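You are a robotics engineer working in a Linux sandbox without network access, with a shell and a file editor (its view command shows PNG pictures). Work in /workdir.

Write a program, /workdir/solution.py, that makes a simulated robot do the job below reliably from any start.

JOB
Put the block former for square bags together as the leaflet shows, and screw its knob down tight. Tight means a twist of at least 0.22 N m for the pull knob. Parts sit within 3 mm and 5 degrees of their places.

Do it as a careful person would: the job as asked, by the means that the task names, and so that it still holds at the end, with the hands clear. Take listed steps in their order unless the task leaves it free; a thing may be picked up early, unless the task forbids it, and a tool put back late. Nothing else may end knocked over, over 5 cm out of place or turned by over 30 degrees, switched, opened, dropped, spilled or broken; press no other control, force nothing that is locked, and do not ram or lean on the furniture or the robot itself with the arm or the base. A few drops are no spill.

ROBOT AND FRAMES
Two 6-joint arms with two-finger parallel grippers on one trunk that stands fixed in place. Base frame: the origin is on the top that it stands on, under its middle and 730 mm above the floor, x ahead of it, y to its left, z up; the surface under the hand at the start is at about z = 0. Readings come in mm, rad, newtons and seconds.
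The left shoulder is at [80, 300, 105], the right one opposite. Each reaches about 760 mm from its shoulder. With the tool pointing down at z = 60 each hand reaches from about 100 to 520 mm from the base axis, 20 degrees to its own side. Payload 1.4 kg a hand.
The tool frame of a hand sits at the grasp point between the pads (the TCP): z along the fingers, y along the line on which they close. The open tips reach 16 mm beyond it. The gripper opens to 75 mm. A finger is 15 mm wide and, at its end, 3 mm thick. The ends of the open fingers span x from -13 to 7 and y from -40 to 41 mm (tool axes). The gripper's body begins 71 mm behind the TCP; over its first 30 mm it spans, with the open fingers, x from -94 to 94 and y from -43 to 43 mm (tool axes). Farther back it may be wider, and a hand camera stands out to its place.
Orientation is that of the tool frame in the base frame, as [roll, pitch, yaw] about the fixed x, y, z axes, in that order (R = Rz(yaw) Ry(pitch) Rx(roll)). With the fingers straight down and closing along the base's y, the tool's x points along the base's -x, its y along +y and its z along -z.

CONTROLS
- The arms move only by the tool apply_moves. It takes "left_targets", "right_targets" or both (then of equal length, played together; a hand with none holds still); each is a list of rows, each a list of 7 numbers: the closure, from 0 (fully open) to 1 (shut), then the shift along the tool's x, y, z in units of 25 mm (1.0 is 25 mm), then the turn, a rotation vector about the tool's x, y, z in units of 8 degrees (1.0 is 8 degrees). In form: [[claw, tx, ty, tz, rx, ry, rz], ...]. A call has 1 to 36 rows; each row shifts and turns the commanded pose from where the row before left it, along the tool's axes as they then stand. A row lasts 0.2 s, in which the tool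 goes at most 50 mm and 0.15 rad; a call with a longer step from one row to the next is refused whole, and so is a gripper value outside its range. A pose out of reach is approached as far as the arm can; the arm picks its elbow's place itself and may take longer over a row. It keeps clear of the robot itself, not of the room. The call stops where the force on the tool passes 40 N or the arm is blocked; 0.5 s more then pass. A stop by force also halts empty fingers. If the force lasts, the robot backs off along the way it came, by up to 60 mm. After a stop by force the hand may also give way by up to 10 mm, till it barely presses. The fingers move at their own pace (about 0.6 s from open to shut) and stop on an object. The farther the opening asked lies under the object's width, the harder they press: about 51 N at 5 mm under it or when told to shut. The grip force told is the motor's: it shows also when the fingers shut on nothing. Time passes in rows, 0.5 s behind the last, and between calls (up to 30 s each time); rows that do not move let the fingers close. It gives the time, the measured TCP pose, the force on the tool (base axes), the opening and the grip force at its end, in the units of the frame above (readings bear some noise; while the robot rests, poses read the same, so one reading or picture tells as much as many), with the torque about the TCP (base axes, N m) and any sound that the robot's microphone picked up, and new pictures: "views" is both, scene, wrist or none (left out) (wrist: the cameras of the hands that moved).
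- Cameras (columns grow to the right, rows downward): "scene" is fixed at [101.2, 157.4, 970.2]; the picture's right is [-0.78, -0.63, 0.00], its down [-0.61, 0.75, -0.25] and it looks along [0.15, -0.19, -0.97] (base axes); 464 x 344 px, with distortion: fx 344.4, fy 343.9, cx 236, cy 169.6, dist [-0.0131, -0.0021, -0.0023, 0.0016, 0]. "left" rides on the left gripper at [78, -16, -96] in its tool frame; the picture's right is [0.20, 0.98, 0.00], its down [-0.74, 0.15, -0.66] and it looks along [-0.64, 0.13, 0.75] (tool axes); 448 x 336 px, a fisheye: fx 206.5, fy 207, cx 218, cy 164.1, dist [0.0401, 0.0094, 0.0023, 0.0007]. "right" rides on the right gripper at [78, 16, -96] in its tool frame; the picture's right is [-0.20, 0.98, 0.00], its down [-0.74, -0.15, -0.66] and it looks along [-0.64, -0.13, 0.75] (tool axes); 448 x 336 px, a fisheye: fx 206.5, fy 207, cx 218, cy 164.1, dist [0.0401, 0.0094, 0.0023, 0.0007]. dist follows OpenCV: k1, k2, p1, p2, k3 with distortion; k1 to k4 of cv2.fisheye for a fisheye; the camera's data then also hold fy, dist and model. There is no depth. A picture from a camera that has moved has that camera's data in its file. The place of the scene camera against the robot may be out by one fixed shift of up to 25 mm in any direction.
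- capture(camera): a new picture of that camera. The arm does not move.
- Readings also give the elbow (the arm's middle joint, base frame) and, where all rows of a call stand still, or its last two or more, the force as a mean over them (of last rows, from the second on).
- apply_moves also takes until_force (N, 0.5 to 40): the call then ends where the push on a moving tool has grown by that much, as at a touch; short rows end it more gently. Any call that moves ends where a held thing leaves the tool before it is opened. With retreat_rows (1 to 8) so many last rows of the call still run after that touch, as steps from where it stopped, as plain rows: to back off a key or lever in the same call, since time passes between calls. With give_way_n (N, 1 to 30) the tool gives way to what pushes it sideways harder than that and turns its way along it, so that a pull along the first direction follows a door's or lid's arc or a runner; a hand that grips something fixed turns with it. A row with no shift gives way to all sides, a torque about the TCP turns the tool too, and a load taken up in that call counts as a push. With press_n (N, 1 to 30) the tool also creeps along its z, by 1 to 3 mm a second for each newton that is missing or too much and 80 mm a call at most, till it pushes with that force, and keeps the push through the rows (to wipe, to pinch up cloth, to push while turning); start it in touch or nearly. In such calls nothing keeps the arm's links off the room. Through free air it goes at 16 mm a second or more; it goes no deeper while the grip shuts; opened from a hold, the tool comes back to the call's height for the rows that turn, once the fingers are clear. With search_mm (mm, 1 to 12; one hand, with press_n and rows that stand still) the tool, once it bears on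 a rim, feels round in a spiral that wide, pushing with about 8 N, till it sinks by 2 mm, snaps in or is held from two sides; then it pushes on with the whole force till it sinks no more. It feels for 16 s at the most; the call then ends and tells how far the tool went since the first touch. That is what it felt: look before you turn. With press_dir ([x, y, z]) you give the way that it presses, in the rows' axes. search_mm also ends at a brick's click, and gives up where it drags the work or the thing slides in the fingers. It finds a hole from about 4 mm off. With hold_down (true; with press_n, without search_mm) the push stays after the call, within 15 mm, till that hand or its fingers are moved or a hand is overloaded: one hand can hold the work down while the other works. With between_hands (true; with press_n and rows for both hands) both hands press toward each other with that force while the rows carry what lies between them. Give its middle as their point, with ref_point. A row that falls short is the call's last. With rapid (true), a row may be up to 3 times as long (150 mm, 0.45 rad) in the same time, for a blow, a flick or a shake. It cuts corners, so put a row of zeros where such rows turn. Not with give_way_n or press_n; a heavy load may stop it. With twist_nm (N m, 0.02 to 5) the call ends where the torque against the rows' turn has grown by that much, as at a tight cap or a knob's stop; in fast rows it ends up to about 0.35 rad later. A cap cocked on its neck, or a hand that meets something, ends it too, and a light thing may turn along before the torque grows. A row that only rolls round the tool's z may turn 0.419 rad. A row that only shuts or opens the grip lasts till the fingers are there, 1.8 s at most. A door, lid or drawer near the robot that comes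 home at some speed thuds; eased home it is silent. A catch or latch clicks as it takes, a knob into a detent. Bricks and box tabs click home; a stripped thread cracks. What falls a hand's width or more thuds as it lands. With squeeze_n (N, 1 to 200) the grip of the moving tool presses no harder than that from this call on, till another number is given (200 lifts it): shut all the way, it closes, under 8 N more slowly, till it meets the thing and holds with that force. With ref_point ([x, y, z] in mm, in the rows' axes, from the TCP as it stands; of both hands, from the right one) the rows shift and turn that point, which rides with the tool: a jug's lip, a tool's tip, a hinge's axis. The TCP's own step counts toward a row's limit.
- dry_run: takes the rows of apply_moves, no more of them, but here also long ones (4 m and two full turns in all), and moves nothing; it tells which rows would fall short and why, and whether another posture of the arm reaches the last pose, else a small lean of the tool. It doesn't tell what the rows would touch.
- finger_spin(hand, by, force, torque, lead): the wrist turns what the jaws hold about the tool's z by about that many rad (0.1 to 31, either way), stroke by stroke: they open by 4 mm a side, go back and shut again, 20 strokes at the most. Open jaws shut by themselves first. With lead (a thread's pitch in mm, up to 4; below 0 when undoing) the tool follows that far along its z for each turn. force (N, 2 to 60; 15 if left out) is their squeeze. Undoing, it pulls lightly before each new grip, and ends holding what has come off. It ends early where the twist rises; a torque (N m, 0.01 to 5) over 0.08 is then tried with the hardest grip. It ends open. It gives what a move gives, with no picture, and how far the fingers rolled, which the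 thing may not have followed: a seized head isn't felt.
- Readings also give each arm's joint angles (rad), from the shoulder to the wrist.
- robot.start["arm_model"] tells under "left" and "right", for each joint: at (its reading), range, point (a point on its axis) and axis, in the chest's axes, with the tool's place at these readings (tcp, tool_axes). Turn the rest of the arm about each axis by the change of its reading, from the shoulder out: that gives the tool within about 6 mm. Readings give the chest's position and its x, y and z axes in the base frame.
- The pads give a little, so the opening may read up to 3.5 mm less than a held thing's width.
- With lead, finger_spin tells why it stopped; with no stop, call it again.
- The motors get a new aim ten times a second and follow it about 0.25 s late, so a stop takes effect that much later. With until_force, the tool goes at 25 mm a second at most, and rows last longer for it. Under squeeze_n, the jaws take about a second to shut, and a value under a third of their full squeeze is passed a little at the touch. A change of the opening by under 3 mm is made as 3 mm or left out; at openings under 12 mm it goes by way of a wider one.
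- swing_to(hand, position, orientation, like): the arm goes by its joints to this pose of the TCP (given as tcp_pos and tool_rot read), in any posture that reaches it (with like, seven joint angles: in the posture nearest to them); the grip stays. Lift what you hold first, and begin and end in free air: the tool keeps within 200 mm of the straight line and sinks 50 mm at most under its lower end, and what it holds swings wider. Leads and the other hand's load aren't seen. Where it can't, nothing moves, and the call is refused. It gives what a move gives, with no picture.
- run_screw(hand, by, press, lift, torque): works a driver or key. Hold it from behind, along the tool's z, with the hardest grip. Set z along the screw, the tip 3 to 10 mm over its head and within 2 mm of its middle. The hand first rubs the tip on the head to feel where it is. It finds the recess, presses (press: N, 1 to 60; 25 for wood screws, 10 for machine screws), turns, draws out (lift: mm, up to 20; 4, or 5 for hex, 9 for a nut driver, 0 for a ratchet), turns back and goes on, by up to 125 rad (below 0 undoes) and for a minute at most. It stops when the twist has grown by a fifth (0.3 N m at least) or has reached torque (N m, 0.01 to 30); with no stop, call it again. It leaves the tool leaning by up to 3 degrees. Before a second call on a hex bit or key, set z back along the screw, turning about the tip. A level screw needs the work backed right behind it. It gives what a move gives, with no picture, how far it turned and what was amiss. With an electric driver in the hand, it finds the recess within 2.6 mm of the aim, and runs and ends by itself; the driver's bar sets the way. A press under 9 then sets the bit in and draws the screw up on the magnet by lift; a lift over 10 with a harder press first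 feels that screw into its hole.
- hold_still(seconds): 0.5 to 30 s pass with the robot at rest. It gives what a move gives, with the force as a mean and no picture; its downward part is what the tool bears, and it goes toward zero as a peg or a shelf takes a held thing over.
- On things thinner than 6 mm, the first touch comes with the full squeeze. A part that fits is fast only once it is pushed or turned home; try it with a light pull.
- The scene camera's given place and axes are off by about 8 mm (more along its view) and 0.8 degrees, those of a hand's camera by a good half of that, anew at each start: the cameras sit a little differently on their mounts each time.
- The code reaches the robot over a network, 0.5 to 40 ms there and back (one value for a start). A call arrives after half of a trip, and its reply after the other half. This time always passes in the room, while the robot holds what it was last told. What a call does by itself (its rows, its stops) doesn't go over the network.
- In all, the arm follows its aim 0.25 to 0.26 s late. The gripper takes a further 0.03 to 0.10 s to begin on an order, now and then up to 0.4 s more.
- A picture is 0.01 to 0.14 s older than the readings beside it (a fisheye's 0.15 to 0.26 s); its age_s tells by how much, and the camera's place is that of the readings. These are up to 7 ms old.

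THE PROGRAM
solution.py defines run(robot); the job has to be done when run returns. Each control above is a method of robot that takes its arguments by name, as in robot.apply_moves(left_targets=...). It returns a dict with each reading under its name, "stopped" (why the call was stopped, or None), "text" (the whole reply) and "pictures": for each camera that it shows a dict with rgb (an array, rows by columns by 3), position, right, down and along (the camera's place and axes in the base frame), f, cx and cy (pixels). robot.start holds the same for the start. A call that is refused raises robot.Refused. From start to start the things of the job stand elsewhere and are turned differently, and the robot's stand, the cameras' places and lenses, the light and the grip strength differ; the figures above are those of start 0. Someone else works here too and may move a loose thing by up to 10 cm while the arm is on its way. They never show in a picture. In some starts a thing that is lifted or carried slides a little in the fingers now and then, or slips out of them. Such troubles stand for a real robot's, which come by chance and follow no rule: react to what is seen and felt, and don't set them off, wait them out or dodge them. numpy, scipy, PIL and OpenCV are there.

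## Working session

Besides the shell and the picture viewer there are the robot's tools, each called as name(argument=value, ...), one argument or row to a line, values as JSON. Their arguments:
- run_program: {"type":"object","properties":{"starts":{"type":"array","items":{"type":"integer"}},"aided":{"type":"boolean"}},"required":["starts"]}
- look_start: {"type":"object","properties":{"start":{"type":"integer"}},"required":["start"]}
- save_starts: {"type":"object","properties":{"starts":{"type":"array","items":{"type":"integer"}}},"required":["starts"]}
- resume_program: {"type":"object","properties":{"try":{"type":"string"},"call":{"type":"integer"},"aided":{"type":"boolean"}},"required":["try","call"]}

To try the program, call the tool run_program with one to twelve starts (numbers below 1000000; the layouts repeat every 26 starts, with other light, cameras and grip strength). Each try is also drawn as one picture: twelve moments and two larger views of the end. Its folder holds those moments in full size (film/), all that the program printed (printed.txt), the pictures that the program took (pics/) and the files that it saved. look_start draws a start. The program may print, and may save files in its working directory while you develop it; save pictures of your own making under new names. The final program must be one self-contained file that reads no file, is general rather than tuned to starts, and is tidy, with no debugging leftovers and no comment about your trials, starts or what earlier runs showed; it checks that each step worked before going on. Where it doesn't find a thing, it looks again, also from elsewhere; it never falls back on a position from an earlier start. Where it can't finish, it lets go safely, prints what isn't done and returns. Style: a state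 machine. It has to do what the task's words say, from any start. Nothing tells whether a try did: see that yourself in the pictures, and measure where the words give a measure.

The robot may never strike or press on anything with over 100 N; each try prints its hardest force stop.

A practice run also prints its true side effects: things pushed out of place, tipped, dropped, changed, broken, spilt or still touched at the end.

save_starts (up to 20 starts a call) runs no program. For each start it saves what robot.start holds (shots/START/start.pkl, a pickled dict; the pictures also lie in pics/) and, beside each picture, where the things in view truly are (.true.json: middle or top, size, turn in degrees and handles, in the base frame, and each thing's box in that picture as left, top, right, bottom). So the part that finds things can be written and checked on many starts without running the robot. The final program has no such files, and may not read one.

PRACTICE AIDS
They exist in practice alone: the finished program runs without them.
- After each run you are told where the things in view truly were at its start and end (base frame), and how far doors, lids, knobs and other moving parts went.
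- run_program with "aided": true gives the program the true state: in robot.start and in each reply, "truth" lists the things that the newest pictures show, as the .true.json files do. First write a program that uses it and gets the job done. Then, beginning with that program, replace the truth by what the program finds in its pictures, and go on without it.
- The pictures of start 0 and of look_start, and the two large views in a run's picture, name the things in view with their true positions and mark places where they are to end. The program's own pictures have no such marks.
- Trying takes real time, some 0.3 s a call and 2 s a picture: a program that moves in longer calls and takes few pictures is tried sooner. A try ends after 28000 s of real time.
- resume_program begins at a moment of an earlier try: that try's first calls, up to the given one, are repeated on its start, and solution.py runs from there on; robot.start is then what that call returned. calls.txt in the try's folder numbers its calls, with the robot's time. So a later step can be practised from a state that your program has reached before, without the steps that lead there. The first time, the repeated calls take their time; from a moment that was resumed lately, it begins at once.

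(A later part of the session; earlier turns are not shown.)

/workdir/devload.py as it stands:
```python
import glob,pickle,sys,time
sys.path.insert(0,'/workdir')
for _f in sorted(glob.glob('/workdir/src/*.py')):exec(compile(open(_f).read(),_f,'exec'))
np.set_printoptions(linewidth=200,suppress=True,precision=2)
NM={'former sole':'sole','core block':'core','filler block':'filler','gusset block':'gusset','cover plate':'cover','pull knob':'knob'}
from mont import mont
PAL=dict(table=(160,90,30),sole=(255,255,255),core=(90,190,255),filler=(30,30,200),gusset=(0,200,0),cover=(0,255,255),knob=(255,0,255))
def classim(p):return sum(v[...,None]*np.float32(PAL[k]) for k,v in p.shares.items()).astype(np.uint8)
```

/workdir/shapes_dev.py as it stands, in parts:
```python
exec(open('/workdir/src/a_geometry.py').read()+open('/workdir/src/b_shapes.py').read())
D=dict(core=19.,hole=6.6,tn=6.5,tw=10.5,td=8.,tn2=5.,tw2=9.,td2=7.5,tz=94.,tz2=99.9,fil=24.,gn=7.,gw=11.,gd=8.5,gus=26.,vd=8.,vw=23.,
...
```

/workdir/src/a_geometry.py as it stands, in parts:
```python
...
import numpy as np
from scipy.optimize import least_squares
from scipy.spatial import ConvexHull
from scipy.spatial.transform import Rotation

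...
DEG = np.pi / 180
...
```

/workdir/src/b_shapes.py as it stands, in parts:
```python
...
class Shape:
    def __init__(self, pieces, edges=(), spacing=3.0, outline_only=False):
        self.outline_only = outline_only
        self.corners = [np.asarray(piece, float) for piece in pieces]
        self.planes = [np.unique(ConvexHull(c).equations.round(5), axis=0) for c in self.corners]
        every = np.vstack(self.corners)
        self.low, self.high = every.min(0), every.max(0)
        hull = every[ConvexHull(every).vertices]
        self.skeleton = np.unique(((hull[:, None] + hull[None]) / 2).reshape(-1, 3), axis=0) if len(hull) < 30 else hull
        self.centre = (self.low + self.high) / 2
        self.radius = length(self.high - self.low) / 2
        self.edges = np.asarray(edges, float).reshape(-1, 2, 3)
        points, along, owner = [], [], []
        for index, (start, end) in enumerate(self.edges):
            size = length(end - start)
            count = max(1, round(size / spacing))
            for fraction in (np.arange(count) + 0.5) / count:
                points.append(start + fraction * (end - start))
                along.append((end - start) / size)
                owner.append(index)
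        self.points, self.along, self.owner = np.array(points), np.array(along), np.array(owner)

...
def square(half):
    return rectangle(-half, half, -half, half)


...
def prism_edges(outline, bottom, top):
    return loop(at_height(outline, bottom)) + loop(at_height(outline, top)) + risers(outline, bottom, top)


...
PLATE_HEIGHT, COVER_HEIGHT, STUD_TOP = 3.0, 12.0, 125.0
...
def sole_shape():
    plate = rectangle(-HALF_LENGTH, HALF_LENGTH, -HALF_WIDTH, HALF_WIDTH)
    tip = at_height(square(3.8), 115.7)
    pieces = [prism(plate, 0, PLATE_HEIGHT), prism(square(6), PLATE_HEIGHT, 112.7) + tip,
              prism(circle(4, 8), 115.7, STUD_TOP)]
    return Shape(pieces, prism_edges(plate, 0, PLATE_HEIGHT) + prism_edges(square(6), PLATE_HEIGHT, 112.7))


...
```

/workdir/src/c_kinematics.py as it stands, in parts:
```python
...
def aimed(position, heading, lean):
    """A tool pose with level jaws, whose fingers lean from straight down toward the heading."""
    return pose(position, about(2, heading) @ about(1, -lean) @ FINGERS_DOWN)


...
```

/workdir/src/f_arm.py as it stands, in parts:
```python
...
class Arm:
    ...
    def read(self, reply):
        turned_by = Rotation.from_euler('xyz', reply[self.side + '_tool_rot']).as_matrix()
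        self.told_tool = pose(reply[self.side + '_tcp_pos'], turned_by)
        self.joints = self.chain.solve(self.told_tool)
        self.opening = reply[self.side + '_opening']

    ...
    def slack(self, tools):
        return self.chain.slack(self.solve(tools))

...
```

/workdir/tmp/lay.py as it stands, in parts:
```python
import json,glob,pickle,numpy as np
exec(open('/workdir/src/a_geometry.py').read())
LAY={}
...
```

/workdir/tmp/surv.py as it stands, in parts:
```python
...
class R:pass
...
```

```bash
cd /workdir && (OMP_NUM_THREADS=1 python tmp/surv.py > tmp/surv.out 2>&1; cat tmp/surv.out); python - <<'E'
import pickle,numpy as np
LAY=pickle.load(open('/workdir/tmp/layouts.pkl','rb'))
for n in('cover plate','pull knob','former sole'):
    out=[]
    for s in range(26):
        t=[t for t in LAY[s] if t['name']==n][0];o=[]
        for y in(300,-300):
            d=np.array(t['centre'][:2])-(60,y);o.append((round(np.hypot(*d)),round((t['yaw']-np.degrees(np.arctan2(d[1],d[0]))+90)%180-90)))
        out.append((s,sorted(o)))
    print(n,out)
print([t for t in LAY[0]])
E
```

```text
0 [True, True] [-14.   9.   1.] [2. 5. 1.] [2. 5. 1.] 3s 21s 
    sol 9/1, cor 10/1, fil 7/0, gus 8/0, fil 9/0, gus 12/1, cov 12/1, kno 11/3
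10 [True, True] [-6. -8.  2.] [10. 12.  1.] [ 6. 12.  2.] 3s 23s 
    sol 13/2, cor 10/1, fil 22/2, gus 7/2, fil 11/2, gus 6/2, cov 15/2, kno 16/1
25 [True, True] [ 32. -12.  -8.] [40.  0. -2.] [48.  0. -0.] 2s 11s 
    sol 15/1, cor 16/-0, fil 14/-1, gus 14/-0, fil 12/-0, gus 10/0, cov 12/0, kno 15/1
12 [True, True] [34. 23.  0.] [38. 39. -2.] [-6. -5.  0.] 2s 19s 
    sol 12/0, cor 7/1, fil 9/-0, gus 9/1, fil 8/-0, gus 7/-0, cov 11/0, kno 9/-0
14 [True, True] [ 9.  0. -3.] [-3.  0. -2.] [-11.  -8.  -1.] 2s 19s 
    sol 7/-1, cor 9/-1, fil 7/-1, gus 7/-1, fil 10/-0, gus 11/0, cov 11/-0, kno 5/-3
16 [True, True] [-5. -5. -2.] [15. 23. -1.] [31. 31. -2.] 2s 16s 
    sol 6/0, cor 10/0, fil 8/0, gus 9/0, fil 6/1, gus 8/0, cov 9/1, kno 5/-3
17 [True, True] [-9. -8. -2.] [-5. -8. -1.] [ -5. -12.  -1.] 2s 14s 
    sol 5/-1, cor 1/-1, fil 6/-1, gus 4/-0, fil 3/-1, gus 7/-1, cov 5/-1, kno 3/-4
19 [True, True] [33. 18. -1.] [ 1. -2. -0.] [ 5. -6. -1.] 3s 16s 
    sol 2/-1, cor 3/-1, fil 2/-1, gus 6/0, fil 2/0, gus 1/-0, cov 4/-1, kno 5/-0
20 [True, True] [37. 13.  3.] [-11.  21.  -1.] [-11.   5.   0.] 2s 21s 
    sol 15/-1, cor 13/-0, fil 16/0, gus 15/1, fil 14/0, gus 13/0, cov 15/-0, kno 13/-0
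21 [True, True] [10.  7. -3.] [-10.   7.  -2.] [-10.   7.  -2.] 2s 22s 
    sol 7/0, cor 5/1, fil 6/0, gus 5/0, fil 2/0, gus 1/0, cov 4/-0, kno 5/4
24 [True, True] [25. 17.  4.] [-11.  13.   1.] [-7. 13.  1.] 3s 15s 
    sol 11/1, cor 8/0, fil 14/1, gus 11/1, fil 6/0, gus 5/0, cov 4/1, kno 8/1
4 [True, True] [ 7. 32. -2.] [-5. -8. -1.] [  3. -12.  -1.] 3s 17s 
    sol 11/-2, cor 16/-2, fil 6/-1, gus 7/-1, fil 18/-0, gus 16/-3, cov 9/-1, kno 2/5
5 [True, True] [35. -1. -8.] [-9. -1.  4.] [-5.  3.  2.] 2s 17s 
    sol 13/2, cor 22/-46, fil 20/2, gus 9/1, fil 11/1, gus 7/1, cov 12/1, kno 15/-2
7 [True, True] [-9.  2. -0.] [-1.  2. -1.] [-1. -2.  0.] 3s 21s 
    sol 1/-1, cor 4/-0, fil 4/-0, gus 5/-1, fil 4/-1, gus 4/-1, cov 6/0, kno 4/8
8 [True, True] [-19.  26.   2.] [13. -6.  2.] [  5. -10.  -1.] 2s 20s 
    sol 12/-1, cor 7/-1, fil 12/0, gus 13/-1, fil 9/-1, gus 9/-1, cov 9/-1, kno 14/3
cover plate [(0, [(435, -13), (628, 53)]), (1, [(173, 8), (454, -30)]), (2, [(323, 41), (564, -59)]), (3, [(326, -37), (553, 44)]), (4, [(308, -57), (558, 25)]), (5, [(156, 49), (530, -60)]), (6, [(246, -12), (403, -58)]), (7, [(192, 41), (553, -45)]), (8, [(193, -10), (532, -89)]), (9, [(351, -74), (586, 1)]), (10, [(331, -13), (502, 77)]), (11, [(186, -78), (443, 63)]), (12, [(172, -71), (628, 36)]), (13, [(348, 23), (611, -85)]), (14, [(301, 12), (517, -77)]), (15, [(362, 61), (583, -45)]), (16, [(150, 46), (462, 20)]), (17, [(257, 25), (365, 57)]), (18, [(434, 65), (484, -34)]), (19, [(188, -75), (416, -59)]), (20, [(191, -88), (409, -89)]), (21, [(278, -65), (504, 31)]), (22, [(259, -34), (514, 63)]), (23, [(227, 44), (681, -76)]), (24, [(497, 81), (908, -61)]), (25, [(283, 52), (428, -61)])]
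pull knob [(0, [(448, -65), (649, 52)]), (1, [(159, 81), (502, -40)]), (2, [(413, -14), (719, -71)]), (3, [(370, 45), (492, -42)]), (4, [(316, -64), (327, 74)]), (5, [(479, 83), (719, 27)]), (6, [(253, 47), (418, -78)]), (7, [(376, -29), (462, 60)]), (8, [(467, 49), (572, -21)]), (9, [(414, 0), (466, -85)]), (10, [(177, -21), (702, -70)]), (11, [(101, -85), (623, 23)]), (12, [(361, 82), (706, 24)]), (13, [(414, 71), (616, 3)]), (14, [(479, 20), (697, -37)]), (15, [(277, -88), (591, 14)]), (16, [(493, -79), (524, -6)]), (17, [(344, -76), (738, 50)]), (18, [(115, -66), (579, 19)]), (19, [(382, 32), (881, -1)]), (20, [(403, -11), (513, 89)]), (21, [(341, 20), (432, -81)]), (22, [(296, -64), (434, 7)]), (23, [(228, -40), (451, 19)]), (24, [(322, -87), (629, -17)]), (25, [(426, -4), (591, -74)])]
former sole [(0, [(273, 35), (380, -12)]), (1, [(225, 54), (420, -80)]), (2, [(195, 21), (474, 79)]), (3, [(355, 39), (360, -75)]), (4, [(250, -53), (686, 7)]), (5, [(341, -2), (628, -72)]), (6, [(294, -40), (455, 35)]), (7, [(493, 66), (521, -42)]), (8, [(283, -4), (532, 86)]), (9, [(290, -10), (398, -70)]), (10, [(332, -56), (382, 10)]), (11, [(307, 60), (488, -35)]), (12, [(336, 83), (843, 48)]), (13, [(191, 22), (528, -81)]), (14, [(470, -1), (535, -74)]), (15, [(441, -12), (456, 84)]), (16, [(485, 34), (784, -16)]), (17, [(409, 31), (687, -29)]), (18, [(288, -39), (362, 7)]), (19, [(266, 1), (598, -76)]), (20, [(235, -3), (378, 21)]), (21, [(341, 17), (593, -58)]), (22, [(268, 34), (351, 62)]), (23, [(425, 89), (599, -21)]), (24, [(378, 58), (421, -25)]), (25, [(430, -27), (452, 58)])]
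[{'name': 'former sole', 'centre': [186.0, -58.0, 63.0], 'size': [139.0, 50.0, 125.0], 'yaw': -83.0, 'tilt': 0, 'foot_top_z': [0.0, 125.0]}, {'name': 'core block', 'centre': [280.0, -177.0, 50.0], 'size': [54.0, 50.0, 100.0], 'yaw': 150.0, 'tilt': 0, 'foot_top_z': [0.0, 100.0]}, {'name': 'filler block', 'centre': [274.0, 230.0, 50.0], 'size': [32.0, 50.0, 100.0], 'yaw': 112.0, 'tilt': 0, 'foot_top_z': [0.0, 100.0], 'box': [91, -88, 203, -4]}, {'name': 'gusset block', 'centre': [350.0, 202.0, 50.0], 'size': [26.0, 50.0, 100.0], 'yaw': -175.0, 'tilt': 0, 'foot_top_z': [0.0, 100.0], 'box': [37, 4, 168, 83]}, {'name': 'filler block', 'centre': [291.0, -5.0, 50.0], 'size': [32.0, 50.0, 100.0], 'yaw': 29.0, 'tilt': 0, 'foot_top_z': [0.0, 100.0]}, {'name': 'gusset block', 'centre': [366.0, -283.0, 50.0], 'size': [26.0, 50.0, 100.0], 'yaw': -76.0, 'tilt': 0, 'foot_top_z': [0.0, 100.0]}, {'name': 'cover plate', 'centre': [475.0, -171.0, 6.0], 'size': [139.0, 50.0, 12.0], 'yaw': -176.0, 'tilt': 0, 'foot_top_z': [0.0, 12.0], 'box': [-33, 96, -9, 142]}, {'name': 'pull knob', 'centre': [493.0, 184.0, 18.0], 'size': [38.0, 38.0, 35.0], 'yaw': 100.0, 'tilt': 0, 'foot_top_z': [0.0, 35.0], 'box': [104, 133, 134, 163]}, {'name': 'banded white bag stack', 'centre': [660.0, 510.0, 19.0], 'size': [210.0, 150.0, 38.0], 'yaw': 2.0, 'tilt': 0, 'foot_top_z': [0.0, 38.0], 'box': [248, 201, 356, 249]}, {'name': 'leaflet', 'centre': [661.0, -37.0, 133.0], 'size': [420.0, 193.0, 265.0], 'yaw': -89.0, 'tilt': 0, 'foot_top_z': [0.0, 265.0], 'box': [-33, 126, 133, 368]}]
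```

```bash
cd /workdir && python - <<'E'
s=open('src/b_shapes.py').read()
s=s.replace("""    def __init__(self, pieces, edges=(), spacing=3.0, outline_only=False):
""","""    def __init__(self, pieces, edges=(), spacing=3.0, outline_only=False, boxy=True):
""")
s=s.replace("""        hull = every[ConvexHull(every).vertices]
""","""        self.boxes = [(self.low, self.high)] if boxy else [(piece.min(0), piece.max(0)) for piece in self.corners]
        hull = every[ConvexHull(every).vertices]
""")
s=s.replace("prism_edges(square(6), PLATE_HEIGHT, 112.7))","prism_edges(square(6), PLATE_HEIGHT, 112.7), boxy=False)")
open('src/b_shapes.py','w').write(s)
s=open('src/a_geometry.py').read()
s=s.replace("from scipy.optimize import least_squares\nfrom scipy.spatial import ConvexHull\n","from scipy.sparse.csgraph import dijkstra\nfrom scipy.spatial import ConvexHull\nfrom scipy.spatial.distance import cdist\n")
open('src/a_geometry.py','w').write(s)
E
cat > tmp/feas.py <<'E'
exec(open('/workdir/tmp/surv.py').read().split("if __name__")[0])
D=pickle.load(open('runs/011_start0/log.pkl','rb'));r=R();r.start=D['start'];rig=Rig(r)
A=rig.arms[1]
# max radius for level jaws by heading offset and lean, at several heights
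for z in(18,28,85):
    print('z',z)
    for lean in(-20,0,15,25,35,45,55,65):
        row=[]
        for off in(0,15,30,45,60,75,90,105):
            rr=np.arange(80,760,5.);T=np.array([aimed(A.chain.base+(x,0,z),off*DEG,lean*DEG) for x in rr]);ok=rr[A.slack(T)>.05]
            row.append('%3d-%3d'%(ok.min(),ok.max()) if len(ok) else '   -   ')
        print('  lean %3d'%lean,*row)
for z in(141,160,205,222):
    print('z',z)
    for lean in(0,10,15,20,25,30,35,45):
        row=[]
        for off in(0,15,30,45,60,75,90,105):
            rr=np.arange(80,760,5.);T=np.array([aimed(A.chain.base+(x,0,z),off*DEG,lean*DEG) for x in rr]);ok=rr[A.slack(T)>.05]
            row.append('%3d-%3d'%(ok.min(),ok.max()) if len(ok) else '   -   ')
        print('  lean %3d'%lean,*row)
E
OMP_NUM_THREADS=1 python tmp/feas.py
```

```text
z 18
  lean -20  80-340  80-345  80-360  80-385  80-415  80-455  80-495  80-535
  lean   0  80-460  80-460  80-465  80-470  80-480  80-490  80-505  80-515
  lean  15  80-530  80-530  80-525  80-525  80-520  80-510  80-500  80-490
  lean  25  80-575  80-570  80-565  80-555  80-540  80-525  80-495 205-465
  lean  35  85-620  80-615  80-605  80-585  80-560  95-530 155-490    -   
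  lean  45 135-660  90-655  85-640  95-615 110-580 150-540 265-470    -   
  lean  55 240-700 110-690 115-675 125-645 155-600 215-545 415-435    -   
  lean  65 300-730 130-725 140-705 160-675 200-625 295-545    -       -   
z 28
  lean -20  80-330  80-335  80-350  80-375  80-410  80-450  80-490  80-530
  lean   0  80-455  80-455  80-460  80-465  80-475  80-485  80-500  80-510
  lean  15  80-525  80-525  80-525  80-520  80-515  80-505  80-495  80-480
  lean  25  80-570  80-570  80-560  80-550  80-535  80-520  80-490 205-455
  lean  35  80-615  80-610  80-600  80-580  80-555  95-530 155-485    -   
  lean  45 130-655  95-650  90-640  95-615 110-580 150-535 265-465    -   
  lean  55 170-695 115-690 115-675 125-645 155-600 215-540 415-425    -   
  lean  65 295-730 130-725 140-705 160-670 200-620 295-545    -       -   
z 85
  lean -20  80-250  80-260  80-275  80-305  80-345  80-395  80-450  80-500
  lean   0  80-415  80-415  80-420  80-425  80-435  80-445  80-455  80-470
  lean  15  80-500  80-500  80-500  80-495  80-485  80-470  85-455 100-430
  lean  25  80-550  80-545  80-540  80-530  80-510  95-485 110-445 205-395
  lean  35  80-595  80-590  85-580  95-560 105-535 115-495 155-430    -   
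  lean  45  95-640 100-635 105-620 115-595 125-560 150-505 265-400    -   
  lean  55 145-680 120-675 125-660 135-625 155-580 215-515    -       -   
  lean  65 190-720 140-710 145-690 160-660 200-605 295-520    -       -   
z 141
  lean   0 115-340 115-340 115-345 120-350 130-360 140-370 150-380 160-390
  lean  10  85-430  90-425  95-425 100-420 115-410 135-395 160-375 190-345
  lean  15  80-465  80-460  85-455 100-445 115-430 140-405 170-370 225-305
  lean  20  80-495  80-490  85-485 100-470 120-450 145-415 185-360    -   
  lean  25  80-520  80-515  85-510 100-495 125-470 155-425 210-345    -   
  lean  30  80-540  80-540  90-530 110-515 135-485 165-430 245-320    -   
  lean  35  80-565  85-560 100-550 120-530 140-500 180-440    -       -   
  lean  45  90-615 105-610 120-595 135-565 165-530 210-455    -       -   
z 160
  lean   0 165-285 165-285 170-290 175-295 185-305 195-315 205-325 215-340
  lean  10 110-405 115-400 120-395 130-390 150-375 175-355 220-315    -   
  lean  15  95-445 100-440 105-435 120-420 145-400 175-365 245-295    -   
  lean  20  85-480  90-475 100-465 115-450 140-425 180-380    -       -   
  lean  25  80-505  85-505 100-495 120-475 145-445 190-390    -       -   
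  lean  30  80-530  80-525 100-515 120-500 150-465 200-400    -       -   
  lean  35  80-555  90-550 105-540 130-520 160-485 215-405    -       -   
  lean  45  90-605 105-600 125-585 145-555 180-515 250-420    -       -   
z 205
  lean   0    -       -       -       -       -       -       -       -   
  lean  10 235-280    -       -       -       -       -       -       -   
  lean  15 165-375 170-370 190-355 230-315    -       -       -       -   
  lean  20 135-425 140-420 160-405 190-375    -       -       -       -   
  lean  25 115-465 125-460 140-445 175-420 235-350    -       -       -   
  lean  30 100-495 110-490 135-480 165-450 225-390    -       -       -   
  lean  35  85-525 105-520 130-505 165-480 220-420    -       -       -   
  lean  45  90-575 115-570 140-555 170-525 225-475    -       -       -   
z 222
  lean   0    -       -       -       -       -       -       -       -   
  lean  10    -       -       -       -       -       -       -       -   
  lean  15 220-320 230-310    -       -       -       -       -       -   
  lean  20 165-395 175-390 195-370 260-305    -       -       -       -   
  lean  25 140-445 145-440 165-420 210-380    -       -       -       -   
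  lean  30 115-480 125-475 150-460 190-425    -       -       -       -   
  lean  35 100-510 115-505 145-490 185-460 265-375    -       -       -   
  lean  45  90-565 120-555 145-540 180-510 250-445    -       -       -   
```

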